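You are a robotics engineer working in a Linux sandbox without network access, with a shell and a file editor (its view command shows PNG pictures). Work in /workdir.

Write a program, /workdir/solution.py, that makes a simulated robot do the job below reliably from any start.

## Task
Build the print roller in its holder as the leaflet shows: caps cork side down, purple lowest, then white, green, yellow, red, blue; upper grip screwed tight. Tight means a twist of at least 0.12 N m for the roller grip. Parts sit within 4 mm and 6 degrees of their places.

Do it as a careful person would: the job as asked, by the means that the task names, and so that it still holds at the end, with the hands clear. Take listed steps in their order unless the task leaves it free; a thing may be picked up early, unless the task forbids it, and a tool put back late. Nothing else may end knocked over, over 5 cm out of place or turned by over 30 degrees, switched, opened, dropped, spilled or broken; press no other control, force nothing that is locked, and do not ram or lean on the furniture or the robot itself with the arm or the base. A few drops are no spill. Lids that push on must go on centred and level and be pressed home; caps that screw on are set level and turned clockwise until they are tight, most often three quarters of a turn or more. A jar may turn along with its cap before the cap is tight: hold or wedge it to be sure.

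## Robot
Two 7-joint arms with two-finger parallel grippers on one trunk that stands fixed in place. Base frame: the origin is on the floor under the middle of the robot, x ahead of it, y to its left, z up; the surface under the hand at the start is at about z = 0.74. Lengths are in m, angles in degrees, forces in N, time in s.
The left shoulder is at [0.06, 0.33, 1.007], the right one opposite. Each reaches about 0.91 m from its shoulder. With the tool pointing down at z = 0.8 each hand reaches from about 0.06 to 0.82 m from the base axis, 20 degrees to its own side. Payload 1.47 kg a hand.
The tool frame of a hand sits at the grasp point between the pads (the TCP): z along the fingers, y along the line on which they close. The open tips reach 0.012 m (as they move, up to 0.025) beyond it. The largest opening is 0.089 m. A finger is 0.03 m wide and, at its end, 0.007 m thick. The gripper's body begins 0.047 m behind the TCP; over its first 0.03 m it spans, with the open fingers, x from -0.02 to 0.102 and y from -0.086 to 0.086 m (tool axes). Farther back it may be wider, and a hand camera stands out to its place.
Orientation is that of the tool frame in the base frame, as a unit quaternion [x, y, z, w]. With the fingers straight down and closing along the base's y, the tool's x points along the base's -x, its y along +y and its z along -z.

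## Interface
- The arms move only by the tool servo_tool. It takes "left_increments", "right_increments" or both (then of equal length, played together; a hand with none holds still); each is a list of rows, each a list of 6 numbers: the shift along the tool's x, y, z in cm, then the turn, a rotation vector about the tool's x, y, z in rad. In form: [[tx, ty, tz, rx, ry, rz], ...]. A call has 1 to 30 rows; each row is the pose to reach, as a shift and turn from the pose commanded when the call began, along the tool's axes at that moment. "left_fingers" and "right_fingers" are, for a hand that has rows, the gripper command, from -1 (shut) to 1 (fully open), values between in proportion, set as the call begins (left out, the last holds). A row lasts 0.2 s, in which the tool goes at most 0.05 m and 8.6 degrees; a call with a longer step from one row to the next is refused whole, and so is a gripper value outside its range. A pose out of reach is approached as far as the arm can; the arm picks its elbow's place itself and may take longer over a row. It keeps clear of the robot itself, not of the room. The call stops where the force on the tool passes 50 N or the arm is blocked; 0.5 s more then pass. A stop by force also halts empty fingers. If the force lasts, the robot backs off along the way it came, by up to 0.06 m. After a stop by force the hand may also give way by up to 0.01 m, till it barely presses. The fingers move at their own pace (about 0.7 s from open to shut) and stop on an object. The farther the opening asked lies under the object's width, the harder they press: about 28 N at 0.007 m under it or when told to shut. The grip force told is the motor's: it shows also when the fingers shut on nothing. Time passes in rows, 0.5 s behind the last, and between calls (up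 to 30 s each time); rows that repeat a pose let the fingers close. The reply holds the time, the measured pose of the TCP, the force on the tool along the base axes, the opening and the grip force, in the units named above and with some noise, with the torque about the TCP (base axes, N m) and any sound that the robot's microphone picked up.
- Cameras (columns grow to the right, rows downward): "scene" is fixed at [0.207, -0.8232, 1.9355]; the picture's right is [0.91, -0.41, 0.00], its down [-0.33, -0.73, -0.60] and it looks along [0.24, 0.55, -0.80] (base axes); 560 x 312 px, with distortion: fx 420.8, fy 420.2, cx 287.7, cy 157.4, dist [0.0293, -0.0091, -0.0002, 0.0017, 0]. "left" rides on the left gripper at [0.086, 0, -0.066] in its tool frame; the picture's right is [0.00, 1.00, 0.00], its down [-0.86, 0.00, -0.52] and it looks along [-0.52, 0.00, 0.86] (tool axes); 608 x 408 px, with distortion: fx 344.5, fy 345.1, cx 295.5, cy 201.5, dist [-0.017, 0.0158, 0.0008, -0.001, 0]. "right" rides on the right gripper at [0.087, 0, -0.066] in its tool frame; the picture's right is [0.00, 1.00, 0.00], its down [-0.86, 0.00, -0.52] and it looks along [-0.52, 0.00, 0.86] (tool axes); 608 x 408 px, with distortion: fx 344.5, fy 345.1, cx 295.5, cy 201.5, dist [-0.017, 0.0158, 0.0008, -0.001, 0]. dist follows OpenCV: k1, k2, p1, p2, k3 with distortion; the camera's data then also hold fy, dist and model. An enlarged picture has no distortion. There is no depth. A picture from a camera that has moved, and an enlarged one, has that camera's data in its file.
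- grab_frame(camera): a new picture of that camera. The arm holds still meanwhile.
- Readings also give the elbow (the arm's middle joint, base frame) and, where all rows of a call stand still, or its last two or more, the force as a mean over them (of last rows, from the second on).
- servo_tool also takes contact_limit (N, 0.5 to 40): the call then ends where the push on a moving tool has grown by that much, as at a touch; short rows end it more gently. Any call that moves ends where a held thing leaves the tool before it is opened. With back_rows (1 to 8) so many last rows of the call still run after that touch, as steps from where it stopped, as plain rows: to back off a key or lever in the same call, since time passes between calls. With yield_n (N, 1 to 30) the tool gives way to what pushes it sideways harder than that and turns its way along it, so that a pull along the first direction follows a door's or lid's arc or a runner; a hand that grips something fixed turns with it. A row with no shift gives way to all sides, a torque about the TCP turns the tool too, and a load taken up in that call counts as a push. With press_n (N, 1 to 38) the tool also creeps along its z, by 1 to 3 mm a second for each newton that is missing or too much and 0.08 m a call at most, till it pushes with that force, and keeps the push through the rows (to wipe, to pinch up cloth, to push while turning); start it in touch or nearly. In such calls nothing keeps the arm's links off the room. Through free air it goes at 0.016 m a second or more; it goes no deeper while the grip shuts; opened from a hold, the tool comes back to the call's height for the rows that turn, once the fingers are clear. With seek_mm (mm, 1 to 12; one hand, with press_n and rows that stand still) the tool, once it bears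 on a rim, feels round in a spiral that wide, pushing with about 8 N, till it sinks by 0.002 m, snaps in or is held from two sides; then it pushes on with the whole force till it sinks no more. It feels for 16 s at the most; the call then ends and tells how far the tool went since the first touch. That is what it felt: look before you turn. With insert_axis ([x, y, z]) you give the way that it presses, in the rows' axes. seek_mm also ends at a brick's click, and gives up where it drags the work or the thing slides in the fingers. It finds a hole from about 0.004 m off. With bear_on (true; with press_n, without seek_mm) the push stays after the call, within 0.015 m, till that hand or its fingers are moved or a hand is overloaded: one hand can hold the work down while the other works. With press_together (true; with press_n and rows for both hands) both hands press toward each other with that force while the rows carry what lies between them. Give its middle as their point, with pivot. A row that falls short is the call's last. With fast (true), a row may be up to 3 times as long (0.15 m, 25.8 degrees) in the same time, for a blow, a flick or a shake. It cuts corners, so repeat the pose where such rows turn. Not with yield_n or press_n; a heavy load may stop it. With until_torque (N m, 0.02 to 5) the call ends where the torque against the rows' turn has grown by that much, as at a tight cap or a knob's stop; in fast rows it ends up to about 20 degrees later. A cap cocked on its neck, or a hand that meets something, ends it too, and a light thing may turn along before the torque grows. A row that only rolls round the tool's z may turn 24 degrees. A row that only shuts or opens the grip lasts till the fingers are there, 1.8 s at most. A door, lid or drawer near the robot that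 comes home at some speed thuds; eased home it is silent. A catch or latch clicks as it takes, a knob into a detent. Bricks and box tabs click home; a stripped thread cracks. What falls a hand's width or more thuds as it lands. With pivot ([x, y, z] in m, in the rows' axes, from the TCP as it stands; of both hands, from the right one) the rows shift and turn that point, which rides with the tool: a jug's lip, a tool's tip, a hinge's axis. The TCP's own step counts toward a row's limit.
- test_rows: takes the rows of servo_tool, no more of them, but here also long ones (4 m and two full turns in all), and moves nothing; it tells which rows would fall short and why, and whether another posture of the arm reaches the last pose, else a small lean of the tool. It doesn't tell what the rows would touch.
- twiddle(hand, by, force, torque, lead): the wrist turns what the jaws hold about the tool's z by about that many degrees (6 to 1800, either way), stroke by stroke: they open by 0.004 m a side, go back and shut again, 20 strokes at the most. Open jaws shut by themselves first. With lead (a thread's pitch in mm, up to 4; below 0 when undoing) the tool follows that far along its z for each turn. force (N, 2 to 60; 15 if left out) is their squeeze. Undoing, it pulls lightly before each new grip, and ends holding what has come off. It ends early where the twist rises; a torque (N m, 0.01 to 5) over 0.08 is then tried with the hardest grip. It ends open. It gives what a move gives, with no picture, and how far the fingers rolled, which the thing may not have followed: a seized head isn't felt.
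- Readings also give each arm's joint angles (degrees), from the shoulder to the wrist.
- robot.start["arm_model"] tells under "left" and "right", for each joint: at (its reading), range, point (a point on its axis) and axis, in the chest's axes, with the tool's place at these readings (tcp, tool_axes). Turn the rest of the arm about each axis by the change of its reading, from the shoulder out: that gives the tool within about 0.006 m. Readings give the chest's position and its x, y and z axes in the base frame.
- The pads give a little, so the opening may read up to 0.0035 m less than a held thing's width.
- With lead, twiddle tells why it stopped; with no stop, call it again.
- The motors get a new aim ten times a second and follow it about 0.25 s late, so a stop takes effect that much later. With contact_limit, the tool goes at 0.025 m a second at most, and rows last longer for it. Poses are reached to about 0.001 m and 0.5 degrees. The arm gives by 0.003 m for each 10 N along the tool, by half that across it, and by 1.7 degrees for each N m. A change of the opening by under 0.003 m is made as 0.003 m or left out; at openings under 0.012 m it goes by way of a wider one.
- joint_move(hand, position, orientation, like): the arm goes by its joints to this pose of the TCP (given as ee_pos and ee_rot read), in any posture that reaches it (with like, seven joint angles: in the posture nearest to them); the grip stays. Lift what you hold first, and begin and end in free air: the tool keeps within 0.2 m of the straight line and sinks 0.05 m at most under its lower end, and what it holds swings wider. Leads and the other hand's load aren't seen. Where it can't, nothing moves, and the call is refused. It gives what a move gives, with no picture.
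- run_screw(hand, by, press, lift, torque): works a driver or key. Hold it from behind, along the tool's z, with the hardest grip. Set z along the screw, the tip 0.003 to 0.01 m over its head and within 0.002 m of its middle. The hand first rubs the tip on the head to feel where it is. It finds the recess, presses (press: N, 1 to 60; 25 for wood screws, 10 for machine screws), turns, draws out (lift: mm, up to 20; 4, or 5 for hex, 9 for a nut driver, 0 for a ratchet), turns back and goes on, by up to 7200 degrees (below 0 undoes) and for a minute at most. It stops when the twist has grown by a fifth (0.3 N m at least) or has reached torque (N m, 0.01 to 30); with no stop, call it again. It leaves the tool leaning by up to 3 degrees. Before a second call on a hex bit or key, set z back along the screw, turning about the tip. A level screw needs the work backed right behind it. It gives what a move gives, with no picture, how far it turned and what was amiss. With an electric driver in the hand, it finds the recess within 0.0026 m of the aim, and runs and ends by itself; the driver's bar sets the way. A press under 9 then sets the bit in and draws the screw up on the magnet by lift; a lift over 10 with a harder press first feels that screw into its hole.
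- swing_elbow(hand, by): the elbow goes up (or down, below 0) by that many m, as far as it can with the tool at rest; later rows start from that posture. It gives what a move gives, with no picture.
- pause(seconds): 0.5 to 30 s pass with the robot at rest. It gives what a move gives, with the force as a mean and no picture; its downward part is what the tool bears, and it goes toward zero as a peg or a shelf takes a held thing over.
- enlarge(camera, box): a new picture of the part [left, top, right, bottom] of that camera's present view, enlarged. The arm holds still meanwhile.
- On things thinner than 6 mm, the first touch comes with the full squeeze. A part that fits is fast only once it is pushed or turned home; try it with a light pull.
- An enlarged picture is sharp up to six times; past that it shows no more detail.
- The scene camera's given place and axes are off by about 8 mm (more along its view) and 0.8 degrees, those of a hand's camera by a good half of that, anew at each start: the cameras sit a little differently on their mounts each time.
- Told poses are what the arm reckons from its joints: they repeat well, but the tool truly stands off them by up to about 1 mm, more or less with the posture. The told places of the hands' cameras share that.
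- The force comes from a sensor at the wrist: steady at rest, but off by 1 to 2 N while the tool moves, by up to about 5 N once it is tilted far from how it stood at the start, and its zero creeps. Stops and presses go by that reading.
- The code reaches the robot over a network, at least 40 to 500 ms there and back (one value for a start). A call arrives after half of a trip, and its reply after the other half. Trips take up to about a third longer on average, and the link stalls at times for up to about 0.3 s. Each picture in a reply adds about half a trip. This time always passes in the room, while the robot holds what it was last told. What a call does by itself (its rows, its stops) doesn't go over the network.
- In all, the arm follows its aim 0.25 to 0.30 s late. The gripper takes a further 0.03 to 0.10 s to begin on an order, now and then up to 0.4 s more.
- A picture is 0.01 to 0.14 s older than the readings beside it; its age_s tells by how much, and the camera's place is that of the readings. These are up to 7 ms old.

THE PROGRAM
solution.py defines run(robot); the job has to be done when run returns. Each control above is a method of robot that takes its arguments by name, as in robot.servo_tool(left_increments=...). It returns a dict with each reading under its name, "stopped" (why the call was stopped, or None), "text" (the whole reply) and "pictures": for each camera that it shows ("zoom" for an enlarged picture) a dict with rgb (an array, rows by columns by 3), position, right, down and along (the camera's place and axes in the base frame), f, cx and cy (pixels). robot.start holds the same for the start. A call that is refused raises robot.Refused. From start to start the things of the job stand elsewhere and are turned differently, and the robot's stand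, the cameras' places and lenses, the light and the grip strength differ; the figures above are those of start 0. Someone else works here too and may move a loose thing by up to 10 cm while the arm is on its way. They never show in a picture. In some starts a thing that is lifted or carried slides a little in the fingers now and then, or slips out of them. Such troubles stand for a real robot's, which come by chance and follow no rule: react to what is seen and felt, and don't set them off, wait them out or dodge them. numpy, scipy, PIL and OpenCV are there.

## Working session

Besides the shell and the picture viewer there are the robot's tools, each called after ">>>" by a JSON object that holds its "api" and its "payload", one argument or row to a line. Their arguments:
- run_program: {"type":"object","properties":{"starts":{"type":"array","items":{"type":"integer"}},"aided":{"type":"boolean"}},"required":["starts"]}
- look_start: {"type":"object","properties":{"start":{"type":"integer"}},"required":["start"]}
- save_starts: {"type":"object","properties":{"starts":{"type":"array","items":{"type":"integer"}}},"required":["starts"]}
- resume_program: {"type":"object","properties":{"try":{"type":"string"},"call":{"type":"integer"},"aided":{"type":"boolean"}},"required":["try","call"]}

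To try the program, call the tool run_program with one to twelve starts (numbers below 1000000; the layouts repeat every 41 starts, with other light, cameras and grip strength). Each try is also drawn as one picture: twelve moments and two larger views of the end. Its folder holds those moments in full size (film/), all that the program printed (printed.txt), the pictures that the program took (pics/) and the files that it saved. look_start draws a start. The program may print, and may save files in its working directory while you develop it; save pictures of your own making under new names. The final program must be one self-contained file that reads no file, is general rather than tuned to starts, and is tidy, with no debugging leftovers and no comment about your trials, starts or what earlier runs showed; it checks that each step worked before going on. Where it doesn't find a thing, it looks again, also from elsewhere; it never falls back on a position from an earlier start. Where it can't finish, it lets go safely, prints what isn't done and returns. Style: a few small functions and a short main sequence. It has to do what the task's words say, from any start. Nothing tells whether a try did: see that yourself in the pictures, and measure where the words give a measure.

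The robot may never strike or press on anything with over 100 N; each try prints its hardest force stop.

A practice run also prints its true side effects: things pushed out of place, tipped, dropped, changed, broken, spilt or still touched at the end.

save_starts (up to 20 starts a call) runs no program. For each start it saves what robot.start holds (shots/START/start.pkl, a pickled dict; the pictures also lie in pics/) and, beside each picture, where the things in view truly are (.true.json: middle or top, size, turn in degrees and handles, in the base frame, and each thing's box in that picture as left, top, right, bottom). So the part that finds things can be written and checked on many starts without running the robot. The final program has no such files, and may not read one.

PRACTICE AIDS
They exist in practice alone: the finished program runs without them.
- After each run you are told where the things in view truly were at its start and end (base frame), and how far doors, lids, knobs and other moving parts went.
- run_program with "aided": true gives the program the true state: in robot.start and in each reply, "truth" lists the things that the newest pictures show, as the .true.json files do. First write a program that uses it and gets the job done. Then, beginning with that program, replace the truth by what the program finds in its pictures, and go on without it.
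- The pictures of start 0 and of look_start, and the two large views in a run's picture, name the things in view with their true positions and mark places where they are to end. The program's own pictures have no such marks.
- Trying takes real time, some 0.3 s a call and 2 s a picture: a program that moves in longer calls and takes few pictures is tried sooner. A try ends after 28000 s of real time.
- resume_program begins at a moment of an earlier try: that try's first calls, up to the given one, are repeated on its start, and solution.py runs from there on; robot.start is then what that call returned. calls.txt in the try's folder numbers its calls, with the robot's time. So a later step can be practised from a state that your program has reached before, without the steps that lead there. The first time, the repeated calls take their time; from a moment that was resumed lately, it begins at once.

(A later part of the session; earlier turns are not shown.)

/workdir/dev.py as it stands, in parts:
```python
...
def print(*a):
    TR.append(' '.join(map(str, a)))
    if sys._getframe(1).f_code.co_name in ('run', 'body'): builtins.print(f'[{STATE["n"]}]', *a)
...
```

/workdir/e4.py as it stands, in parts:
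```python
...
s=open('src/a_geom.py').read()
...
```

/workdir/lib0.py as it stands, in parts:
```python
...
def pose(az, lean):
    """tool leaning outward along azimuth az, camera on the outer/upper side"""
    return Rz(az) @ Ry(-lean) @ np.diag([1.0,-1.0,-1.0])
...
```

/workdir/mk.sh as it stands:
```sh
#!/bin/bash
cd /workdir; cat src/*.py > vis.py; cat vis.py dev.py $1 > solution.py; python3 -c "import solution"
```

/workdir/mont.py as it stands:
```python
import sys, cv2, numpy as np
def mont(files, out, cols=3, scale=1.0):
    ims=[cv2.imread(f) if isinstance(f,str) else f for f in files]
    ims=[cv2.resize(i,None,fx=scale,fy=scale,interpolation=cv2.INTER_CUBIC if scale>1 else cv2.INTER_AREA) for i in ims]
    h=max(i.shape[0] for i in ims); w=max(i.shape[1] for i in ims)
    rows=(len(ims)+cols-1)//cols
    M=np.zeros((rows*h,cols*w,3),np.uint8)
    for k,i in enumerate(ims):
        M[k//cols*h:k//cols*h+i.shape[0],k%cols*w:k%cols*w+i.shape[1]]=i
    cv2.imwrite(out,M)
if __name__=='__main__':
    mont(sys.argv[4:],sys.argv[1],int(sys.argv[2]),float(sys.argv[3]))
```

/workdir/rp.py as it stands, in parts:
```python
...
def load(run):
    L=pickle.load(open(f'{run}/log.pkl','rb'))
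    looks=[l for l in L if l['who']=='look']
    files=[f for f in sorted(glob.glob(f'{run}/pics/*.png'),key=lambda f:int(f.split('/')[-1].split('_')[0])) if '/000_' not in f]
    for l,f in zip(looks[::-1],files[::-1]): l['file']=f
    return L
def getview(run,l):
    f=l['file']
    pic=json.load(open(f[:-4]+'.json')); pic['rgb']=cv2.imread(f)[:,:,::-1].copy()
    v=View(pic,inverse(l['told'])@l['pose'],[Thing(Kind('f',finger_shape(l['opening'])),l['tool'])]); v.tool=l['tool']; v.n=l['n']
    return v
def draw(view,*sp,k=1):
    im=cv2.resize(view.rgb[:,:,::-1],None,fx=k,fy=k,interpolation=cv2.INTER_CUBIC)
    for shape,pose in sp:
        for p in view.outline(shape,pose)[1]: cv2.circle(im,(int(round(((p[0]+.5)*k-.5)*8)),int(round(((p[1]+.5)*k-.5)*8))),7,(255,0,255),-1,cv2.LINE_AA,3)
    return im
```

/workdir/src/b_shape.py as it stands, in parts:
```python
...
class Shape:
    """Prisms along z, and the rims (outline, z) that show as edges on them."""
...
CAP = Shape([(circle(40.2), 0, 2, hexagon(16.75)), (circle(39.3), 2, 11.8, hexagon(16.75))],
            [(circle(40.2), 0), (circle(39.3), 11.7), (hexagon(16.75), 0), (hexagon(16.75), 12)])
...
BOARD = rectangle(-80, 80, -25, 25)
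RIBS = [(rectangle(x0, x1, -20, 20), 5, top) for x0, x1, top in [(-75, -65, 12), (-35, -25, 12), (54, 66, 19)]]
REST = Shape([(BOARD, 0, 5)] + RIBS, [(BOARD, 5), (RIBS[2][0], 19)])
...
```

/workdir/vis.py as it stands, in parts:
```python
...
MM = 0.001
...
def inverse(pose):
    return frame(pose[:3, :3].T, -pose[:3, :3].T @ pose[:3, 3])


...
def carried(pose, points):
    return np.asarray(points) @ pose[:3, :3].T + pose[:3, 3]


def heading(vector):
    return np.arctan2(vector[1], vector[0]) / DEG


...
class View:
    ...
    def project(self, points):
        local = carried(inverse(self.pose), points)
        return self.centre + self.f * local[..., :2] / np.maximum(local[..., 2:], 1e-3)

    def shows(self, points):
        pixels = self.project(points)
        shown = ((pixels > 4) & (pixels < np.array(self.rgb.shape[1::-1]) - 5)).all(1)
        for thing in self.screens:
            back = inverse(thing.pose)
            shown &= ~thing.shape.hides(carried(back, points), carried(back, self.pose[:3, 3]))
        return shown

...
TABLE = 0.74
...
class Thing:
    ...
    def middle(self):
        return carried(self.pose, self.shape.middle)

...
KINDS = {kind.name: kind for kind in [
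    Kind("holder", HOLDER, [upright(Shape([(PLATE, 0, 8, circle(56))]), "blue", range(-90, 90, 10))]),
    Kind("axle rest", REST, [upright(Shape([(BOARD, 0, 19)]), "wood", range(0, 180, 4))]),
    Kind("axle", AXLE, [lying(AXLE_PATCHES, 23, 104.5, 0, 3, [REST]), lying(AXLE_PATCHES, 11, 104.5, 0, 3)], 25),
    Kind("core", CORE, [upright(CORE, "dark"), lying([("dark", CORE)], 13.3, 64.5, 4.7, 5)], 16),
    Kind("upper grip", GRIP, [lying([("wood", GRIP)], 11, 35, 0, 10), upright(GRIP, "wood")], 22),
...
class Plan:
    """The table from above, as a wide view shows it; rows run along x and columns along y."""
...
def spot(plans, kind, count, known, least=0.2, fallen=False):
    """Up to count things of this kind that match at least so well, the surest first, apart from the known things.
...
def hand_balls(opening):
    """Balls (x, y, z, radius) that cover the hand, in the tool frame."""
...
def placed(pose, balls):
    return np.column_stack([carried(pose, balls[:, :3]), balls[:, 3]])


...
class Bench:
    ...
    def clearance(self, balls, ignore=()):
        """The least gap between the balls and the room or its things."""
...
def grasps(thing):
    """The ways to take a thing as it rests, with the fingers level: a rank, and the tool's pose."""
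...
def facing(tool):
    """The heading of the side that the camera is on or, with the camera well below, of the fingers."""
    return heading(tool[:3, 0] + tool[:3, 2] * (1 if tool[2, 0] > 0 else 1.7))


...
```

```bash
cd /workdir && cat src/g_hand.py; cat dev.py; cat res.py b_rest.py t30.py t31.py
```

```text
# ---------------------------------------------------------------- taking things up

def pinch(azimuth, lean, depth, width):
    """The tool's pose with the pads on both sides of the origin, and their lowest corner depth below it."""
    slope, side = np.tan(max(abs(lean), 1) * DEG), 1 if lean >= 0 else -1
    back = min(15 * MM, depth / 2 * (1 / slope - slope))
    corner = turn("z", azimuth) @ shift(-side * back, 0, -depth)
    return corner @ leaning(0, lean) @ shift(side * 15 * MM, 0, -tip_length(width))


def grasps(thing):
    """The ways to take a thing as it rests, with the fingers level: a rank, and the tool's pose."""
    shape, axis, slant = thing.shape, thing.pose[:3, 2], np.eye(4)
    if shape.length < 0.02:
        height, depth = shape.length / 2, shape.length / 2 - 1.8 * MM
        azimuths, leans = range(0, 360, 15), (40, 47, 32, 54, 24, 15, 61)
        top = axis if axis[2] > -0.5 else -axis
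        if top[2] < np.cos(4 * DEG):
            slant = turn("z", heading(top)) @ turn("y", np.arccos(top[2]) / DEG)
    elif abs(axis[2]) > 0.7:
        height, depth = shape.length - 12 * MM if axis[2] > 0 else 12 * MM, (46 if shape is GRIP else 20) * MM
        azimuths = heading(thing.pose[:3, 0]) + np.arange(0, 360, 60)
        leans = (0,) if shape is GRIP else (30, 20, 40, 50, 10)
    elif shape is AXLE:
        height, depth, azimuths, leans = 55 * MM, 8 * MM, [heading(axis)], (-23, -20, -12, 0)
    else:
        height, depth = 0.68 * shape.length, 11.5 * MM
        azimuths, leans = [heading(axis), heading(-axis)], (0, 15, -15, 30, -25, 45, 55)
    point = carried(thing.pose, height * UP)
    for (rank, lean), azimuth in itertools.product(enumerate(leans), azimuths):
        tool = shift(*point) @ slant @ pinch(azimuth, lean, min(depth, point[2] - TABLE - 1.8 * MM), thing.kind.width)
        if abs(tool[2, 1]) < np.sin(7 * DEG):
            yield rank, tool


def facing(tool):
    """The heading of the side that the camera is on or, with the camera well below, of the fingers."""
    return heading(tool[:3, 0] + tool[:3, 2] * (1 if tool[2, 0] > 0 else 1.7))


def twist_cost(arm, tool):
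    return abs(wrapped(facing(tool) - heading(tool[:3, 3] - arm.chain.shoulder))) / 25


def effort(arm, tool):
    across = max(0, -tool[1, 3] * np.sign(arm.chain.shoulder[1]) - 0.15)
    return twist_cost(arm, tool) + 15 * np.linalg.norm(tool[:3, 3] - arm.chain.shoulder) + 30 * across


def aside_from(tool, back, aside, up):
    """The tool's pose moved away from its camera's side, along its closing line, and up (mm)."""
    across = np.cross(tool[:3, 1], UP)
    return shift(*(back * across / np.linalg.norm(across) + aside * tool[:3, 1] + up * UP) * MM) @ tool


def spread_for(thing):
    """The opening with which the fingers pass over a thing."""
    return thing.kind.width + 16 * MM


def strain(joints):
    """How far a posture is from a plain one."""
    return (abs(joints / DEG) - [90, 90, 10, 150, 30, 100, 120]).clip(0).sum() / 10


def plan_pick(bench, thing, can_place):
    """The best arm and grasp after which can_place(arm, in_hand) holds, with the posture to look from."""
    opening, options, number = spread_for(thing), [], itertools.count()
    on_rest = thing.shape is AXLE and thing.middle[2] > TABLE + 16 * MM
    ignore = [thing] + [other for other in bench.loose if other.shape is REST and on_rest]
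    for rank, tool in grasps(thing):
        gap = bench.clearance(placed(tool, hand_balls(opening)), ignore)
        crowding = max(0, 9 * MM - gap) / MM
        failures = sum(distance(tool, other) < 0.03 for other in bench.failed)
        for arm in bench.arms if gap > 2 * MM else ():
            heapq.heappush(options, (rank + crowding + 5 * failures + effort(arm, tool), next(number), arm, tool, None))
    while options:
        cost, _, arm, tool, joints = heapq.heappop(options)
        if joints is None:
            joints = bench.posture(arm, [aside_from(tool, 20, 0, 55), shift(z=0.05) @ tool, tool], ignore, opening)
            if joints is not None:
                heapq.heappush(options, (cost + strain(joints), next(number), arm, tool, joints))
        elif can_place(arm, inverse(tool) @ thing.pose) and bench.route(arm, joints):
            return arm, tool, joints
    return None


def pick(bench, thing, arm, tool, joints):
    """Looks at the thing from close by, closes on it and lifts it."""
    bench.failed.append(tool)
    bench.travel(arm, joints)
    arm.set_fingers(spread_for(thing))
    view = arm.look(thing.balls() + [0, 0, 0, 12 * MM], bench.built)
    yaws = range(-30, 30, 6) if thing.shape in (CAP, DISC, CORE) else (-3, 0, 3)
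    before = thing.middle
    thing.pose, share = fit_resting(view, thing.shape, thing.pose, 10 * MM, yaws)
    if share < 0.35:
        raise Trouble(f"the {thing.kind.name} is not where it was")
    planned = shift(*thing.middle - before) @ tool
    tool = min((pose for _, pose in grasps(thing)), key=lambda pose: distance(pose, planned))
    arm.slide(shift(z=30 * MM) @ tool)
    if arm.slide(tool, pace=4 * MM, contact_limit=4):
        if (arm.pose - tool)[2, 3] > 3 * MM:
            arm.slide(shift(z=0.05) @ arm.pose)
            raise Trouble(f"the fingers touched something beside the {thing.kind.name}")
        arm.slide(shift(z=2 * MM) @ arm.aim)
    arm.set_fingers(thing.kind.width - 9 * MM)
    bench.loose.remove(thing)
    arm.held, arm.in_hand = thing, inverse(arm.pose) @ thing.pose
    arm.in_hand[1, 3] -= carried(arm.in_hand, thing.shape.middle)[1]
    arm.slide(shift(z=0.05) @ arm.aim, pace=0.01)
    check_hold(arm)
    bench.failed.pop()


def holds(arm):
    return arm.held is not None and abs(arm.opening - arm.held.kind.width) < 5 * MM


def check_hold(arm):
    if not holds(arm):
        raise Trouble(f"the {arm.held.kind.name} is not in the fingers")


def way_out(tool):
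    """Where the open hand draws back to: along the fingers or, from high over the roller, up and aside."""
    return tool @ (shift(-0.05, 0, -0.03) if tool[2, 2] < -0.98 and tool[2, 3] > 0.97 else shift(z=-0.09))


def let_go(arm, opening):
    arm.set_fingers(opening)
    arm.held = None
    arm.slide(way_out(arm.aim), pace=0.015)


def see_held(arm, view):
    """Measures how the thing sits in the fingers; returns whether it shows there.

    The axle and the grip are seen end on, which tells little of their distance: that is kept as it was grasped."""
    shape, expected = arm.held.shape, view.tool @ arm.in_hand
    pads = view.tool @ shift(z=15 * MM)
    spread = {GRIP: [0.2, 1, 0.3, 1, 0.7, 2], AXLE: [2, 1, 0.5, 2, 2, 2]}.get(shape, [2, 1, 2, 1, 3, 2])
    guesses = [pads @ turn("y", tilt) @ inverse(pads) @ expected for tilt in (0, -4, 4)]
    fits = [fit_edges(view, shape, best_overlap(view, shape, [guess], 7 * MM), expected, pads, spread)
            for guess in guesses]
    pose, share = max(fits, key=lambda fit: fit[1])
    if share > 0.4:
        arm.in_hand, arm.held.pose = inverse(view.tool) @ pose, pose
    return share > 0.4


# ---------------------------------------------------------------- putting them on

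def seat_for(bench, kind):
    """What the part goes on, and how high on that its lower end comes to rest."""
    if kind.shape is AXLE:
        return bench.built[0], 8 * MM
    if kind.shape in (CORE, GRIP):
        return bench.built[1], (70 if kind.shape is CORE else 199) * MM
    return bench.built[2], 8 * MM + sum(part.shape.length for part in bench.built[3:])


def entries(bench, kind):
    """The part's poses just over the top of what is built, in each turn that fits."""
    base = seat_for(bench, kind)[0]
    top = max(carried(part.pose, part.shape.length * UP)[2] for part in bench.built)
    over = base.pose @ shift(z=top - base.pose[2, 3] + 3 * MM)
    return [over @ turn("z", yaw) for yaw in range(0, 360, 20 if kind.shape in (RING, GRIP) else 60)]


def builder(bench):
    """The arm that is nearer to the holder."""
    return min(bench.arms, key=lambda arm: np.linalg.norm(arm.chain.shoulder - bench.built[0].middle))


def plan_entry(bench, arm, kind, in_hand):
    """The posture from which to look at the part and its place, or None."""
    base, height = seat_for(bench, kind)
    if in_hand[2, 2] > 0.3 or kind.shape is GRIP and (in_hand[2, 2] > -0.98 or arm is not builder(bench)):
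        return None
    for entry in sorted(entries(bench, kind), key=lambda entry: twist_cost(arm, entry @ inverse(in_hand))):
        tool = entry @ inverse(in_hand)
        low = shift(z=base.pose[2, 3] + height - entry[2, 3]) @ tool
        aside = (60 if kind.shape is AXLE else 40) * np.sign(-arm.chain.shoulder[1])
        poses = [aside_from(tool, 25, aside, 12), shift(z=8 * MM) @ tool, low]
        joints = bench.posture(arm, poses + [way_out(low)], bench.built, kind.width)
        if joints is not None:
            return joints
    return None


def see_base(bench, base, view):
    """Measures where the top of the holder, axle or core is; the last two have play in the socket."""
    socket = shift(*carried(bench.built[0].pose, 27 * MM * UP))
    upright = shift(*socket[:2, 3], base.pose[2, 3]) @ turn("z", heading(base.pose[:3, 0]))
    view.screens += [part for part in bench.built if part is not base and part.shape is not HOLDER]
    yaws = range(-30, 30, 5) if base.shape is CORE else (0,)
    top = TOPS[base.shape]
    start = best_overlap(view, top, [upright @ turn("z", yaw) for yaw in yaws], 5 * MM)
    spread = [2, 2, 0.5, 0.1, 0.1, 0.3] if base.shape is HOLDER else [1, 1, 0.3, 0.7, 0.7, 10]
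    expected = shift(*upright[:3, 3] - start[:3, 3]) @ start
    base.pose, share = fit_edges(view, top, start, expected, socket, spread)
    if share < 0.3:
        raise Trouble(f"the {base.kind.name} does not show in its place")


def line_up(bench, arm, back):
    """Brings the held part just over its place, measured in one picture, and so many mm back from there."""
    kind = arm.held.kind
    base = seat_for(bench, kind)[0]
    joints = plan_entry(bench, arm, kind, arm.in_hand)
    if joints is None:
        raise Trouble(f"the {kind.name} cannot be brought over its place")
    bench.travel(arm, joints)
    check_hold(arm)
    arm.held.pose = arm.pose @ arm.in_hand
    ends = np.vstack([arm.held.balls(high=min(0.07, kind.shape.length)), base.balls(low=base.shape.length - 0.02)])
    view = arm.look(ends + [0, 0, 0, 5 * MM])
    if not see_held(arm, view):
        raise Trouble(f"the {kind.name} does not show in the fingers")
    view.screens.append(arm.held)
    see_base(bench, base, view)
    entry = max(entries(bench, kind), key=lambda pose: pose[:3, 0] @ arm.held.pose[:3, 0])
    arm.settle(aside_from(entry @ inverse(arm.in_hand), back, 0, 0))


def lower(bench, arm):
    """Lowers the held part on to its seat, or as far as the hand clears the rod; returns False if it sticks."""
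    base, height = seat_for(bench, arm.held.kind)
    tool, down = arm.aim, -base.pose[:3, 2]
    level = carried(inverse(base.pose), (tool @ arm.in_hand)[:3, 3])[2]
    entered = level - base.shape.length + {CORE: 16, GRIP: 5.5}.get(arm.held.shape, 9) * MM
    depth = entered if arm.held.shape is GRIP else level - height - MM
    body = np.array([ball for ball in hand_balls(arm.opening) if ball[2] < -0.04])
    while bench.clearance(placed(shift(*down * depth) @ tool, body)) < 5 * MM:
        depth -= 2 * MM
    for degrees in (3, 4, 0):
        if not arm.slide(shift(*down * min(entered, depth)) @ tool, pace=1.5 * MM, contact_limit=4) and depth > entered:
            arm.slide(shift(*down * depth) @ tool, pace=5 * MM, contact_limit=6)
        if tool[2, 3] - arm.pose[2, 3] > max(depth - 5 * MM, 5.3 * MM) or not holds(arm):
            return True
        if degrees:
            arm.rock((arm.pose @ arm.in_hand)[:3, 3], degrees)
    arm.slide(shift(z=5 * MM) @ tool, pace=0.01)
    return False


def put_on(bench, arm):
    """Puts the held part in its place; the upper grip gets its first turns on the thread."""
    for back in (0, 1.5, -1.5):
        line_up(bench, arm, back)
        if start_thread(bench, arm) if arm.held.shape is GRIP else lower(bench, arm):
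            return let_go(arm, spread_for(arm.held))
    raise Trouble(f"the {arm.held.kind.name} does not go on")


def rise_of(bench, part):
    """Looks at a part from the side; returns how far it stands above its seat, or None if it is not there."""
    base, height = seat_for(bench, part.kind)
    *others, below = [other for other in bench.built if other is not part]
    ways = [turn("z", aside)[:3, :3] @ [-0.14, 0, 0.2] for aside in (0, -35, 35)]
    view = bench.look_at(part.balls(high=min(part.shape.length, 0.08)) + [0, 0, 0, 12 * MM], ways)
    view.screens += others[1:]
    uncovered = fit_edges(view, below.shape, below.pose, below.pose, below.pose, [1, 1, 1, 1, 1, 5])[1]
    view.screens.append(below)
    yaws = range(-30, 30, 6) if part.shape in (CORE, CAP, DISC, GRIP) else (0,)
    start = best_overlap(view, part.shape, [part.pose @ turn("z", yaw) for yaw in yaws], 4 * MM)
    expected = shift(*part.pose[:3, 3] - start[:3, 3]) @ start
    part.pose, share = fit_edges(view, part.shape, start, expected, expected, [1, 1, 2, 1, 1, 10])
    return carried(inverse(base.pose), part.pose[:3, 3])[2] - height if share > max(0.45, uncovered - 0.1) else None


def seated(bench, kind):
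    """Whether the next part sits in its place; if so, it counts as built."""
    base, height = seat_for(bench, kind)
    thread = 3 * MM if kind.shape is GRIP else 0
    part = Thing(kind, base.pose @ shift(z=height + thread))
    bench.loose.append(part)
    rise = rise_of(bench, part)
    if rise is None or not -4 * MM < rise < 3 * MM + 1.5 * thread:
        return False
    bench.built.append(bench.loose.pop())
    return True


# ---------------------------------------------------------------- the thread

PITCH = 1.25  # mm a turn
TWIST = 0.22  # N m; from 0.12 on the grip counts as tight


def screw(arm, degrees):
    """Turns the upper grip clockwise stroke by stroke, and the open hand back; returns whether the twist rose."""
    axis = arm.aim[:2, 3]
    reply = arm.note(arm.robot.twiddle(hand=arm.side, by=degrees, lead=PITCH, torque=TWIST))
    centred = shift(*axis, arm.pose[2, 3]) @ leaning(heading(arm.pose[:3, 0]), 0)
    back = -60 * round(arm.joints[6] / DEG / 60) * np.sign(arm.chain.axes[6] @ arm.chain.tool[:3, 2])
    arm.play([centred @ turn("z", angle) for angle in np.linspace(0, back, int(abs(back) / 7) + 2)])
    return "twist" in (reply["stopped"] or "")


def start_thread(bench, arm):
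    """Sets the upper grip on the rod and turns it on; returns whether a light pull then lifts the roller."""
    unloaded = arm.weigh()
    if not lower(bench, arm):
        return False
    arm.play([arm.aim @ turn("z", angle) for angle in range(20, 101, 20)], press_n=4, until_torque=TWIST)
    seat = arm.aim
    for lift in (7 * MM, 15 * MM):
        arm.slide(shift(z=lift) @ seat, pace=1.5 * MM)
        if arm.weigh() - unloaded > 0.75:
            arm.slide(seat, pace=1.5 * MM, contact_limit=4)
            screw(arm, 360)
            return True
    return False


def tighten(bench):
    """Takes the upper grip from above, screws it home, and checks that it bears the twist there."""
    grip = bench.built[-1]
    ways = [(arm, tool) for arm in bench.arms for _, tool in grasps(grip)]
    for arm, tool in sorted(ways, key=lambda way: effort(*way)):
        joints = bench.posture(arm, [way_out(tool), tool], bench.built)
        if joints is not None:
            break
    else:
        raise Trouble("the hands have no way to the upper grip")
    arm.set_fingers(0.07)
    bench.travel(arm, joints)
    if arm.slide(tool, pace=5 * MM, contact_limit=4):
        raise Trouble("the fingers touched the upper grip too soon")
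    for _ in range(4):
        if screw(arm, 720):
            break
    arm.set_fingers(grip.kind.width - 9 * MM)
    stopped = arm.play([arm.aim @ turn("z", angle) for angle in range(1, 21)], until_torque=TWIST)
    let_go(arm, 0.07)
    rise = rise_of(bench, grip)
    if "torque" not in (stopped or "") or rise is None or rise > 2.5 * MM:
        raise Trouble("the upper grip is not screwed tight")


# ---------------------------------------------------------------- setting things down

def plan_rest(bench, arm, thing, in_hand, stance):
    """A free spot for this arm to set the thing down in this stance: the posture over it and the thing's pose."""
    rolled = [shift(z=TABLE) @ stance.pose @ turn("z", roll) for roll in range(0, 360, 3)]
    resting = min(rolled, key=lambda pose: (pose @ inverse(in_hand))[2, 2])
    lowest = (placed(resting @ inverse(in_hand), hand_balls(spread_for(thing))) @ [0, 0, 1, -1]).min()
    if stance.on or lowest < TABLE - 3 * MM:
        return None
    side = np.sign(arm.chain.shoulder[1])
    shoulder = builder(bench).chain.shoulder * [1, 1, 0]
    places = np.mgrid[0.4:0.71:0.06, -0.42:0.43:0.06, 0:1].reshape(3, -1).T
    places = places[np.linalg.norm(places - shoulder, axis=1) < 0.61]
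    others = [other for other in bench.loose + bench.built if other is not thing]
    for place in sorted(places, key=lambda place: np.linalg.norm(place - [0.6, 0.27 * side, 0])):
        yaw = heading(place - arm.chain.shoulder) - facing(resting @ inverse(in_hand))
        pose = shift(*place) @ turn("z", yaw) @ resting
        if min(other.distance(Thing(thing.kind, pose).balls()[:, :3]).min() for other in others) > 0.06:
            tool = pose @ inverse(in_hand)
            joints = bench.posture(arm, [shift(z=0.05) @ tool, tool, tool @ shift(z=-0.09)], [thing], spread_for(thing))
            if joints is not None:
                return joints, pose
    return None


def set_down(bench, arm, stance):
    """Sets the held thing on a free spot of the table."""
    thing = arm.held
    place = plan_rest(bench, arm, thing, arm.in_hand, stance)
    if place is None:
        raise Trouble(f"there is no room to set the {thing.kind.name} down")
    bench.travel(arm, place[0])
    check_hold(arm)
    see_held(arm, arm.look(Thing(thing.kind, arm.pose @ arm.in_hand).balls() + [0, 0, 0, 8 * MM]))
    tool = place[1] @ inverse(arm.in_hand)
    if not arm.slide(shift(z=8 * MM) @ tool, pace=4 * MM, contact_limit=4):
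        arm.slide(shift(z=-3 * MM) @ tool, pace=1.5 * MM, contact_limit=2.5)
    let_go(arm, spread_for(thing))
    thing.pose = place[1]
    bench.loose.append(thing)


def find_hole(bench, grip):
    """Looks at one end of the upper grip, and turns its model so that the hole is where it truly is."""
    axis = grip.pose[:3, 2]
    ways = [0.17 * UP + 0.16 * carried(turn("z", end + aside), axis)
            for aside in (0, -25, 25, -45, 45) for end in (0, 180)]
    view = bench.look_at(grip.balls() + [0, 0, 0, 12 * MM], [0.22 * UP] if abs(axis[2]) > 0.7 else ways)
    swap = shift(z=GRIP.length) @ turn("x", 180)
    toward = grip.pose if axis @ (view.pose[:3, 3] - grip.middle) < 0 else grip.pose @ swap
    toward, share = fit_resting(view, GRIP, toward, 8 * MM, (-4, 0, 4))
    if share < 0.45:
        raise Trouble("the upper grip is not where it was")
    hole = fit_edges(view, GRIP_HOLE, toward, toward, toward, [0.3, 0.3, 0.5, 0.1, 0.1, 0.1])[1] > 0.5
    grip.pose = toward if hole else toward @ swap


# ================= development suffix
import pickle, time, sys, traceback
np.set_printoptions(precision=1, suppress=True, linewidth=200)
LOG = []
import builtins
TR = []
def print(*a):
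    TR.append(' '.join(map(str, a)))
    if sys._getframe(1).f_code.co_name in ('run', 'body'): builtins.print(f'[{STATE["n"]}]', *a)
STATE = dict(n=0, robot=None, t=0)
def _st(pose): return as_step(pose) / np.repeat([MM, DEG], 3)
_fit = fit_edges
def fit_edges(view, shape, start, expected, pivot, spread):
    pose, share = _fit(view, shape, start, expected, pivot, spread)
    who = sys._getframe(1).f_code.co_name
    if who in ('fit_resting', '<genexpr>'): who = sys._getframe(2).f_code.co_name
    if who not in ('spot', 'fit_fallen'):
        if who != 'calibrate':
            print(f'   fit {who} #{view.n} share {share:.2f}', _st(inverse(pivot) @ pose @ inverse(expected) @ pivot))
        im = np.ascontiguousarray(getattr(view, 'drawn', view.rgb[:, :, ::-1]).copy())
        for p in view.outline(shape, pose)[1]:
            cv2.circle(im, (int(p[0] * 8), int(p[1] * 8)), 7, (255, 0, 255), -1, cv2.LINE_AA, 3)
        if who != 'see_held': view.drawn = im
        cv2.imwrite(f'fit_{view.n:03d}.jpg', im)
        LOG.append(dict(who=who, n=view.n, shape=next((k for k, v in globals().items() if v is shape), None), start=start, expected=expected, pivot=pivot, spread=spread, pose=pose, share=share))
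    return pose, share
_look = Arm.look
def look(self, at=None, screens=()):
    view = _look(self, at, screens)
    view.n = STATE['n']
    LOG.append(dict(who='look', n=view.n, side=self.side, pose=view.pose, told=view.told, tool=view.tool, opening=self.opening, zoom=at is not None,
                    held=self.held and (self.held.kind.name, self.in_hand.copy()), built=[(t.kind.name, t.pose.copy()) for t in STATE['bench'].built]))
    return view
Arm.look = look
class Spy:
    def __init__(s, robot): s.robot = robot; s.start = robot.start
    def __getattr__(s, name):
        f = getattr(s.robot, name)
        if name == 'Refused': return f
        def call(**kw):
            r = f(**kw); STATE['n'] += 1
            STATE['t'] = r.get('time_s', STATE['t'])
            LOG.append(dict(who='call', n=STATE['n'], name=name, kw=kw, reply={k: v for k, v in r.items() if k not in ('pictures', 'truth', 'text')}))
            if r.get('stopped') or 'sound' in r['text'] or 'hear' in r['text']:
                print('  !', STATE['n'], name, (r.get('stopped') or '')[:90], [l for l in r['text'].split('\n') if 'sound' in l or 'hear' in l])
            if 'truth' in r: STATE['truth'] = r['truth']
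            return r
        return call
def trace(name, info=lambda r, *a, **k: ''):
    owner, attr = (globals()[name.split('.')[0]], name.split('.')[1]) if '.' in name else (None, name)
    f = getattr(owner, attr) if owner else globals()[attr]
    def g(*a, **k):
        n0, c0 = STATE['n'], time.process_time()
        try: r = f(*a, **k)
        except Exception as e:
            print(f'{name} [{n0}-{STATE["n"]}] RAISED {e!r}'); raise
        print(f'{name} [{n0}-{STATE["n"]}] t={STATE["t"]:.0f} cpu={time.process_time() - c0:.1f}', info(r, *a, **k))
        return r
    setattr(owner, attr, g) if owner else globals().__setitem__(attr, g)
def _tl(t): return f'az {facing(t):.0f} lean {np.degrees(np.arccos(min(1, -t[2, 2]))) * np.sign(t[2, 0]):.0f}'
_init = Bench.__init__
def init(self, robot): STATE['bench'] = self; _init(self, robot)
Bench.__init__ = init
trace('calibrate', lambda r, b, a: (_st(a.mount_error), _st(inverse(CAMERA) @ a.mount), _st(b.built[0].pose)))
trace('Bench.survey', lambda r, b, *a, **k: ' '.join(f'{t.kind.name[:6]}({t.middle[0]:.3f},{t.middle[1]:.3f}|{t.middle[2]:.3f})' for t in b.loose if t.shape is not BOTTLE_CAP) + f' foot {b.foot.min(0, initial=9) * 1000} {b.foot.max(0, initial=0) * 1000} wall {b.wall:.3f}')
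trace('plan_pick', lambda r, b, t, *a: (t.kind.name, r and (r[0].side, _tl(r[1]), r[2] / DEG)))
trace('pick', lambda r, b, t, arm, *a: (t.middle * 1000, f'opening {arm.opening * 1000:.1f}'))
trace('line_up', lambda r, b, arm, back: (back, _tl(arm.aim), arm.joints / DEG, _st(inverse(arm.aim) @ arm.pose), 'z %.1f' % (arm.pose[2, 3] * 1000)))
trace('lower', lambda r, b, arm: (r, arm.force, 'z %.1f' % (arm.pose[2, 3] * 1000), 'lag %.1f' % ((arm.pose - arm.aim)[2, 3] * 1000)))
trace('Arm.rock')
trace('Bench.examine', lambda r, b, t: (t.kind.name, r, t.middle * 1000, round(np.degrees(np.arccos(t.pose[2, 2])))))
trace('set_down', lambda r, b, arm, st: b.loose[-1].middle * 1000)
trace('find_hole', lambda r, b, g: heading(g.pose[:3, 2]))
trace('rise_of', lambda r, b, p, *a: (p.kind.name, r and round(r * 1000, 1)))
trace('screw', lambda r, a, d: (r, a.pose[:3, 3] * 1000, a.joints[6] / DEG))
trace('tighten')
trace('Arm.weigh', lambda r, a: r)
trace('start_thread', lambda r, *a: r)
_add = add_part
def add_part(bench, name):
    LOG.append(dict(who='state', n=STATE['n'], name=name, built=[(t.kind.name, t.pose.tolist()) for t in bench.built], loose=[(t.kind.name, t.pose.tolist()) for t in bench.loose],
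                    foot=bench.foot.tolist(), wall=float(bench.wall), mounts=[(a.mount.tolist(), a.mount_error.tolist()) for a in bench.arms]))
    print(f'== {name} at call {STATE["n"]}')
    return _add(bench, name)
def restore(robot, S):
    b = Bench(robot); b.floor = TABLE; b.foot = np.array(S['foot']).reshape(-1, 2); b.wall = S['wall']
    b.built = [Thing(KINDS[n], np.array(p)) for n, p in S['built']]; b.loose = [Thing(KINDS[n], np.array(p)) for n, p in S['loose']]
    for a, (m, e) in zip(b.arms, S['mounts']): a.mount, a.mount_error = np.array(m), np.array(e)
    robot.start['pictures'] = {s: dict(rgb=np.zeros((408, 608, 3)), cx=c[0], cy=c[1], f=c[2]) for s, c in S['cams'].items()}
    return b
_run = run
def run(robot):
    try: _run(Spy(robot))
    except Exception: print(traceback.format_exc()[-900:])
    pickle.dump(LOG, open('log.pkl', 'wb')); open('trace.txt', 'w').write('\n'.join(TR) + '\n')
# python3 res.py RUN CALL body.py : solution.py that restores the bench of RUN at CALL and runs body(bench, robot)
import sys,pickle,os,json,glob
run,call,body=sys.argv[1],int(sys.argv[2]),sys.argv[3]
L=pickle.load(open(f'runs/{run}/log.pkl','rb'))
S=[l for l in L if l['who']=='state' and l['n']<=call][-1]
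s=run.split('start')[1]
S['cams']={}
for side in('left','right'):
    j=json.load(open(glob.glob(f'runs/{run}/pics/000_{side}.json')[0])); S['cams'][side]=(j['cx'],j['cy'],j['f'])
open('x_res.py','w').write(f"\nS={S!r}\n"+open(body).read()+"\ndef _run(robot):\n    STATE['n']=%d\n    body(restore(robot,S),robot)\n"%call)
os.system('./mk.sh x_res.py'); print(S['name'],S['n'])
def body(bench, robot):
    bench.sought = [np.array([0.6, 0.1])]; bench.loose = [t for t in bench.loose if t.shape is GRIP]
    for k in range(8):
        try:
            take_stock(bench)
            for name in missing(bench)[:LIMIT - len(bench.built)]:
                add_part(bench, name)
            if not missing(bench): tighten(bench)
            print('fine'); return
        except Trouble as t:
            print('Setback', t)
LIMIT = 15
# the rest's orientation in recorded first and later surveys
from rp import *
from data import truth
for run in sorted(glob.glob('runs/042_*')+glob.glob('runs/039_*')):
    L=load(run); s=int(run.split('start')[1])%41
    T=[t for t in truth(s) if t['name']=='axle rest']
    St=[l for l in L if l['who']=='state']; h=Thing(KINDS['holder'],np.array(St[0]['built'][0][1]))
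    looks=[l for l in L if l['who']=='look' and not l['zoom']]
    groups=[[l for l in looks if l['n']<=St[0]['n']][-8:]]
    later=[l for l in looks if l['n']>St[0]['n']][:8]
    out=[]
    for g in groups+[later]*bool(later):
        plans=[Plan(getview(run,l)) for l in g]
        r=spot(plans,KINDS['axle rest'],1,[h])
        a=spot(plans,KINDS['axle'],1,[h]+r,0.4) if g is not later else []
        out.append([(np.round(t.middle*1000),round(heading(t.pose[:3,0 if t.shape is REST else 2]))) for t in r+a])
    print(run,T and (T[0]['centre'],T[0].get('turn')),out,flush=True)
# worths in recorded first surveys
from rp import *
import vis,inspect
src=inspect.getsource(vis.spot).replace("for _, thing in","for worth, thing in").replace("            found.append(thing)","            thing.worth=worth; found.append(thing)")
exec(src,vis.__dict__)
for run in sorted(sum([glob.glob(f'runs/{a}*') for a in sys.argv[1:]],[])):
    L=load(run)
    St=[l for l in L if l['who']=='state']; h=Thing(KINDS['holder'],np.array(St[0]['built'][0][1]))
    lo=[l['n'] for l in L if l['who']=='look' and l['zoom'] and l['n']<44][-1]
    looks=[l for l in L if l['who']=='look' and not l['zoom'] and lo<l['n']<=St[0]['n']][:8]
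    plans=[Plan(getview(run,l)) for l in looks]; loose=[]; out=[]
    for name,kind in KINDS.items():
        count={"axle rest":1,"bottle cap":0}.get(name,ORDER.count(name))
        f=vis.spot(plans,kind,count+1,[h]+loose,0.1) if count else []
        loose+=f[:count]
        if count: out.append(f'{name[:3]}{f[count-1].worth*100:.0f}'+(f'/{f[count].worth*100:.0f}' if len(f)>count else '') if len(f)>=count else name[:3]+'--')
    print(run[5:],len(plans),' '.join(out),flush=True)
```

```bash
cd /workdir && cat rp.py; cat runs/042_start53/trace.txt | tail -60; ls runs/042_start53/pics | tail -30
```

```text
from vis import *
import pickle,json,glob,sys
from mont import mont
np.set_printoptions(precision=2,suppress=True,linewidth=200)
def st(p): return as_step(p)/np.repeat([MM,DEG],3)
def load(run):
    L=pickle.load(open(f'{run}/log.pkl','rb'))
    looks=[l for l in L if l['who']=='look']
    files=[f for f in sorted(glob.glob(f'{run}/pics/*.png'),key=lambda f:int(f.split('/')[-1].split('_')[0])) if '/000_' not in f]
    for l,f in zip(looks[::-1],files[::-1]): l['file']=f
    return L
def getview(run,l):
    f=l['file']
    pic=json.load(open(f[:-4]+'.json')); pic['rgb']=cv2.imread(f)[:,:,::-1].copy()
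    v=View(pic,inverse(l['told'])@l['pose'],[Thing(Kind('f',finger_shape(l['opening'])),l['tool'])]); v.tool=l['tool']; v.n=l['n']
    return v
def draw(view,*sp,k=1):
    im=cv2.resize(view.rgb[:,:,::-1],None,fx=k,fy=k,interpolation=cv2.INTER_CUBIC)
    for shape,pose in sp:
        for p in view.outline(shape,pose)[1]: cv2.circle(im,(int(round(((p[0]+.5)*k-.5)*8)),int(round(((p[1]+.5)*k-.5)*8))),7,(255,0,255),-1,cv2.LINE_AA,3)
    return im
   fit rise_of #418 share 0.38 [-1.9  0.6 -4.5 -0.1 -0.4  1.5]
rise_of [416-418] t=853 cpu=0.2 ('yellow cap', None)
   fit examine #441 share 0.33 [ 0.3  0.3  0.   0.   0.  -0.4]
Bench.examine [438-441] t=906 cpu=2.5 ('yellow cap', np.True_, array([571.9, 197.3, 751.8]), 23)
Bench.survey [418-441] t=906 cpu=28.7 axle r(0.600,0.225|0.749) upper (0.544,-0.369|0.751) red ca(0.483,0.018|0.746) blue c(0.681,0.075|0.746) cork r(0.742,-0.358|0.744) cork r(0.629,-0.338|0.744) end di(0.726,0.143|0.744) yellow(0.572,0.197|0.752) foot [ 790. -620.] [800. 270.] wall 0.618
== yellow cap at call 441
plan_pick [441-441] t=906 cpu=0.0 ('yellow cap', None)
plan_pick [441-441] t=906 cpu=0.0 ('yellow cap', None)
plan_pick [441-441] t=906 cpu=0.0 ('yellow cap', None)
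plan_pick [441-441] t=906 cpu=0.0 ('yellow cap', None)
Setback: the hands have no way to the yellow cap.
   fit rise_of #447 share 0.98 [-0.8  1.7  0.1 -0.1  0.1 -0.1]
   fit rise_of #447 share 0.40 [-1.9  0.7 -4.5 -0.1 -0.3 -4.8]
rise_of [445-447] t=919 cpu=0.2 ('yellow cap', None)
   fit examine #470 share 0.29 [ 0.3 -0.2  0.   0.  -0.  -0.3]
Bench.examine [467-470] t=972 cpu=2.8 ('yellow cap', np.True_, array([572.3, 198. , 752.5]), 24)
Bench.survey [447-470] t=972 cpu=30.0 axle r(0.600,0.226|0.749) upper (0.545,-0.370|0.751) red ca(0.484,0.018|0.746) blue c(0.679,0.075|0.746) cork r(0.741,-0.358|0.744) cork r(0.629,-0.338|0.744) end di(0.726,0.142|0.744) yellow(0.572,0.198|0.753) foot [ 790. -620.] [800. 270.] wall 0.618
== yellow cap at call 470
plan_pick [470-470] t=972 cpu=0.0 ('yellow cap', None)
plan_pick [470-470] t=972 cpu=0.0 ('yellow cap', None)
plan_pick [470-470] t=972 cpu=0.0 ('yellow cap', None)
plan_pick [470-470] t=972 cpu=0.0 ('yellow cap', None)
Setback: the hands have no way to the yellow cap.
   fit rise_of #476 share 0.98 [-0.6  1.5  0.3 -0.   0.   0. ]
   fit rise_of #476 share 0.38 [-1.7  0.5 -4.1 -0.  -0.4  1.4]
rise_of [474-476] t=985 cpu=0.2 ('yellow cap', None)
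   fit examine #499 share 0.35 [-0.3 -0.   0.  -0.  -0.   1.2]
Bench.examine [496-499] t=1038 cpu=2.8 ('yellow cap', np.True_, array([571.2, 197.7, 752.1]), 24)
Bench.survey [476-499] t=1038 cpu=29.1 axle r(0.600,0.225|0.749) upper (0.544,-0.370|0.751) red ca(0.482,0.018|0.746) blue c(0.682,0.075|0.746) cork r(0.741,-0.358|0.744) cork r(0.629,-0.338|0.744) end di(0.726,0.142|0.744) yellow(0.571,0.198|0.752) foot [ 790. -620.] [800. 270.] wall 0.618
== yellow cap at call 499
plan_pick [499-499] t=1038 cpu=0.0 ('yellow cap', None)
plan_pick [499-499] t=1038 cpu=0.0 ('yellow cap', None)
plan_pick [499-499] t=1038 cpu=0.0 ('yellow cap', None)
plan_pick [499-499] t=1038 cpu=0.0 ('yellow cap', None)
Setback: the hands have no way to the yellow cap.
   fit rise_of #505 share 0.99 [-0.6  1.5  0.3 -0.1  0.  -0.2]
   fit rise_of #505 share 0.41 [-1.8  0.3 -4.   0.1 -0.3  1.8]
rise_of [503-505] t=1052 cpu=0.2 ('yellow cap', None)
   fit examine #528 share 0.39 [-0.  -0.   0.  -0.  -0.  -0.6]
Bench.examine [525-528] t=1102 cpu=2.7 ('yellow cap', np.True_, array([572.2, 197.7, 752.5]), 24)
Bench.survey [505-528] t=1102 cpu=29.1 axle r(0.600,0.226|0.749) upper (0.544,-0.369|0.751) red ca(0.483,0.018|0.746) blue c(0.681,0.076|0.746) cork r(0.743,-0.359|0.744) cork r(0.630,-0.338|0.744) end di(0.726,0.143|0.744) yellow(0.572,0.198|0.752) foot [ 790. -620.] [800. 270.] wall 0.618
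== yellow cap at call 528
plan_pick [528-528] t=1102 cpu=0.0 ('yellow cap', None)
plan_pick [528-528] t=1102 cpu=0.0 ('yellow cap', None)
plan_pick [528-528] t=1102 cpu=0.0 ('yellow cap', None)
plan_pick [528-528] t=1102 cpu=0.0 ('yellow cap', None)
Setback: the hands have no way to the yellow cap.
   fit rise_of #534 share 0.98 [-0.4  1.5  0.2 -0.1  0.1 -0. ]
   fit rise_of #534 share 0.40 [-1.8  0.3 -3.8  0.2 -0.4  1.6]
rise_of [532-534] t=1116 cpu=0.2 ('yellow cap', None)
   fit examine #557 share 0.32 [ 0.4 -0.5 -0.  -0.  -0.   1.4]
Bench.examine [554-557] t=1168 cpu=2.8 ('yellow cap', np.True_, array([571.9, 198.3, 752.7]), 24)
Bench.survey [534-557] t=1168 cpu=27.2 axle r(0.600,0.225|0.749) upper (0.544,-0.369|0.751) red ca(0.483,0.018|0.746) blue c(0.680,0.075|0.746) cork r(0.741,-0.358|0.744) cork r(0.628,-0.338|0.744) end di(0.726,0.142|0.744) yellow(0.572,0.198|0.753) foot [ 790. -620.] [800. 270.] wall 0.618
== yellow cap at call 557
plan_pick [557-557] t=1168 cpu=0.0 ('yellow cap', None)
plan_pick [557-557] t=1168 cpu=0.0 ('yellow cap', None)
plan_pick [557-557] t=1168 cpu=0.0 ('yellow cap', None)
plan_pick [557-557] t=1168 cpu=0.0 ('yellow cap', None)
Setback: the hands have no way to the yellow cap.
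Not done: putting the yellow cap on, putting the cork ring on, putting the red cap on, putting the cork ring on, putting the blue cap on, putting the end disc on, putting the upper grip on, tightening the upper grip.
576_right.json
576_right.png
578_right.json
578_right.png
580_right.json
580_right.png
584_zoom.json
584_zoom.png
590_zoom.json
590_zoom.png
593_left.json
593_left.png
595_left.json
595_left.png
597_left.json
597_left.png
599_left.json
599_left.png
601_left.json
601_left.png
604_right.json
604_right.png
606_right.json
606_right.png
608_right.json
608_right.png
610_right.json
610_right.png
614_zoom.json
614_zoom.png
```

```bash
cd /workdir && cat > t32.py <<'E'
from rp import *
run='runs/042_start53'
L=load(run)
St=[l for l in L if l['who']=='state']; h=Thing(KINDS['holder'],np.array(St[0]['built'][0][1]))
looks=[l for l in L if l['who']=='look' and not l['zoom'] and 418<l['n']<441]
plans=[Plan(getview(run,l)) for l in looks]
r=spot(plans,KINDS['axle rest'],1,[h])[0]
print(r.middle*1000,heading(r.pose[:3,0]))
S=[s for s in St if s['n']==441][0]
cap=[Thing(KINDS[n],np.array(p)) for n,p in S['loose'] if n=='yellow cap'][0]
print(carried(inverse(r.pose),cap.middle)*1000, (inverse(r.pose)@cap.pose)[:3,2])
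z=[l for l in L if l['who']=='look' and l['n']==441][0]
v=getview(run,z)
ims=[draw(v,(Shape([(BOARD,0,5)]+RIBS,[(BOARD,5)]+[(o,t) for o,_,t in RIBS]),r.pose),(CAP,cap.pose))]
for p in plans:
    px=p.view.project(r.middle[None])[0]
    if 60<px[0]<550 and 60<px[1]<340 and p.view.shows(r.middle[None])[0]:
        im=draw(p.view,(Shape([(BOARD,0,5)]+RIBS,[(BOARD,5)]+[(o,t) for o,_,t in RIBS]),r.pose),k=4)
        x,y=(px*4).astype(int); im=im[max(0,y-204):y+204,max(0,x-304):x+304]
        ims.append(cv2.resize(im,(608,408)))
print(len(ims))
ims=(ims+[ims[0]*0]*4)[:4]
cv2.imwrite('v/a.png',np.vstack([np.hstack([cv2.resize(i,(608,408)) for i in ims[:2]]),np.hstack(ims[2:4])]))
E
./mk.sh; python3 t32.py
```

```text
[596.97 225.06 749.51] 2.872195294084965
[-26.41 -26.46  11.75] [-0.02 -0.4   0.92]
7
```

View /workdir/v/a.png

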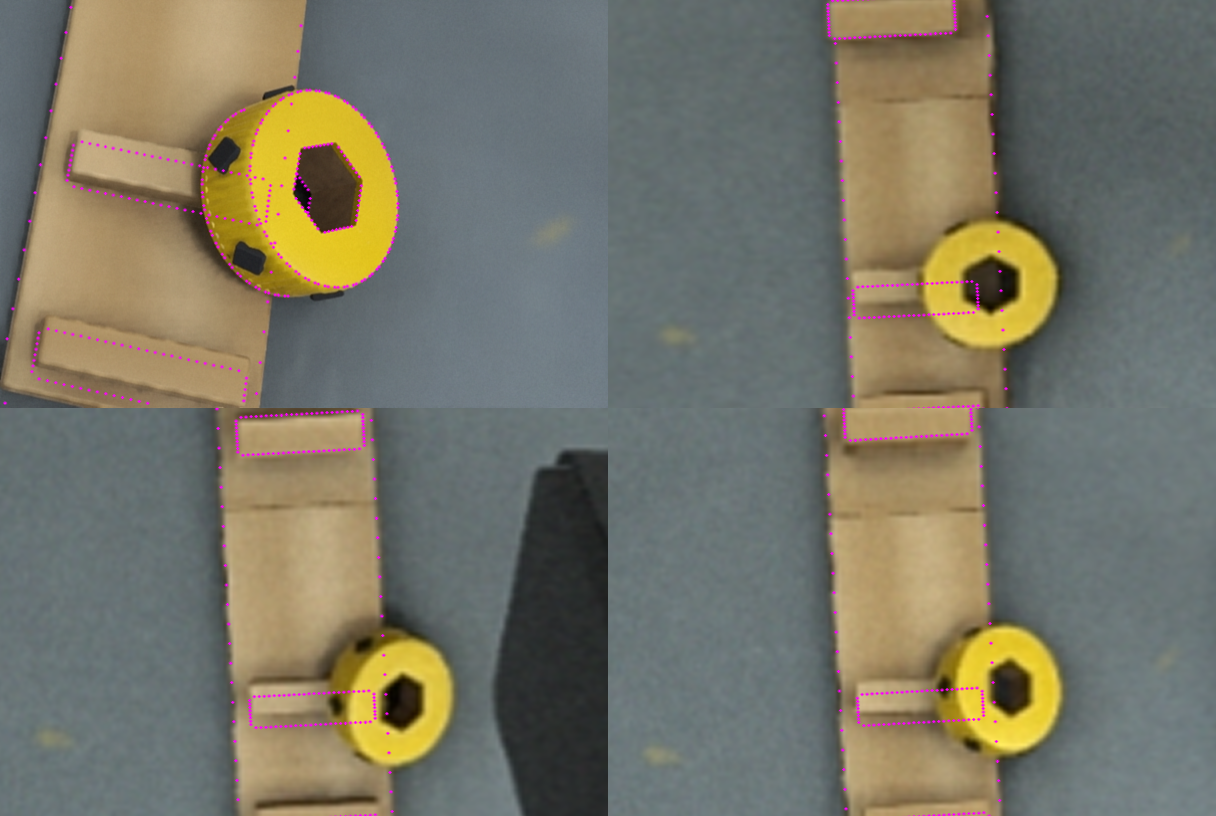

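```bash
cd /workdir && sed -i 's/(54, 66, 19)/(51, 63, 19)/' src/b_shape.py && ./mk.sh && cat >> t32.py <<'E'
import vis
class R: pass
rb=R(); rb.start=pickle.load(open(glob.glob('shots/12/start.pkl')[0],'rb')); rb.Refused=Exception
b=Bench(rb); b.floor=TABLE; b.foot=np.array(S['foot']); b.wall=S['wall']
b.built=[Thing(KINDS[n],np.array(p)) for n,p in S['built']]
b.loose=[Thing(KINDS[n],np.array(p)) for n,p in S['loose'] if n not in('axle rest','yellow cap')]+[r,cap]
for rank,tool in grasps(cap):
    print(rank,round(facing(tool)),[round(b.clearance(placed(tool,hand_balls(cap.kind.width+e*MM)),[cap])*1000,1) for e in (16,10,6)])
E
python3 t32.py
```

```text
[599.56 224.98 749.46] 2.8017686552314656
[-28.96 -26.28  11.88] [-0.01 -0.4   0.92]
7
0 -90 [np.float64(2.2), np.float64(2.9), np.float64(4.5)]
0 -73 [np.float64(6.7), np.float64(6.0), np.float64(5.5)]
0 75 [np.float64(-30.0), np.float64(-30.0), np.float64(-30.0)]
0 90 [np.float64(-49.4), np.float64(-49.4), np.float64(-49.4)]
0 106 [np.float64(-55.7), np.float64(-55.7), np.float64(-55.7)]
0 -106 [np.float64(4.9), np.float64(5.8), np.float64(6.9)]
1 -90 [np.float64(2.0), np.float64(2.8), np.float64(4.4)]
1 -73 [np.float64(6.5), np.float64(5.9), np.float64(5.6)]
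1 74 [np.float64(-25.4), np.float64(-25.4), np.float64(-25.4)]
1 90 [np.float64(-43.6), np.float64(-43.6), np.float64(-43.6)]
1 107 [np.float64(-45.1), np.float64(-45.1), np.float64(-45.1)]
1 -106 [np.float64(4.8), np.float64(5.7), np.float64(6.8)]
2 -90 [np.float64(2.2), np.float64(2.9), np.float64(4.5)]
2 -71 [np.float64(6.7), np.float64(5.8), np.float64(5.4)]
2 76 [np.float64(-34.8), np.float64(-34.8), np.float64(-34.8)]
2 90 [np.float64(-56.0), np.float64(-56.0), np.float64(-56.0)]
2 105 [np.float64(-56.3), np.float64(-56.3), np.float64(-56.3)]
2 -108 [np.float64(5.0), np.float64(5.9), np.float64(6.9)]
3 -90 [np.float64(1.8), np.float64(2.7), np.float64(4.4)]
3 -74 [np.float64(6.3), np.float64(5.8), np.float64(5.5)]
3 73 [np.float64(-25.6), np.float64(-25.6), np.float64(-25.6)]
3 90 [np.float64(-46.3), np.float64(-46.3), np.float64(-46.3)]
3 108 [np.float64(-47.6), np.float64(-47.6), np.float64(-47.6)]
3 -105 [np.float64(4.5), np.float64(5.5), np.float64(6.6)]
4 -90 [np.float64(1.9), np.float64(3.0), np.float64(4.6)]
4 -70 [np.float64(5.1), np.float64(5.1), np.float64(4.9)]
4 77 [np.float64(-36.2), np.float64(-36.2), np.float64(-36.2)]
4 90 [np.float64(-49.8), np.float64(-49.8), np.float64(-49.8)]
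4 104 [np.float64(-55.1), np.float64(-55.1), np.float64(-55.1)]
4 -109 [np.float64(5.2), np.float64(5.8), np.float64(5.7)]
5 -90 [np.float64(-3.5), np.float64(-3.5), np.float64(-3.5)]
5 -62 [np.float64(-4.8), np.float64(-4.8), np.float64(-4.8)]
5 77 [np.float64(-31.3), np.float64(-31.3), np.float64(-31.3)]
5 90 [np.float64(-43.9), np.float64(-43.9), np.float64(-43.9)]
5 104 [np.float64(-54.8), np.float64(-54.8), np.float64(-54.8)]
5 -117 [np.float64(4.0), np.float64(3.8), np.float64(4.8)]
6 -90 [np.float64(1.6), np.float64(2.5), np.float64(4.3)]
6 -75 [np.float64(5.9), np.float64(5.5), np.float64(5.4)]
6 72 [np.float64(-29.5), np.float64(-29.5), np.float64(-29.5)]
6 90 [np.float64(-43.7), np.float64(-43.7), np.float64(-43.7)]
6 109 [np.float64(-44.3), np.float64(-44.3), np.float64(-44.3)]
6 -104 [np.float64(4.1), np.float64(5.2), np.float64(6.3)]
```

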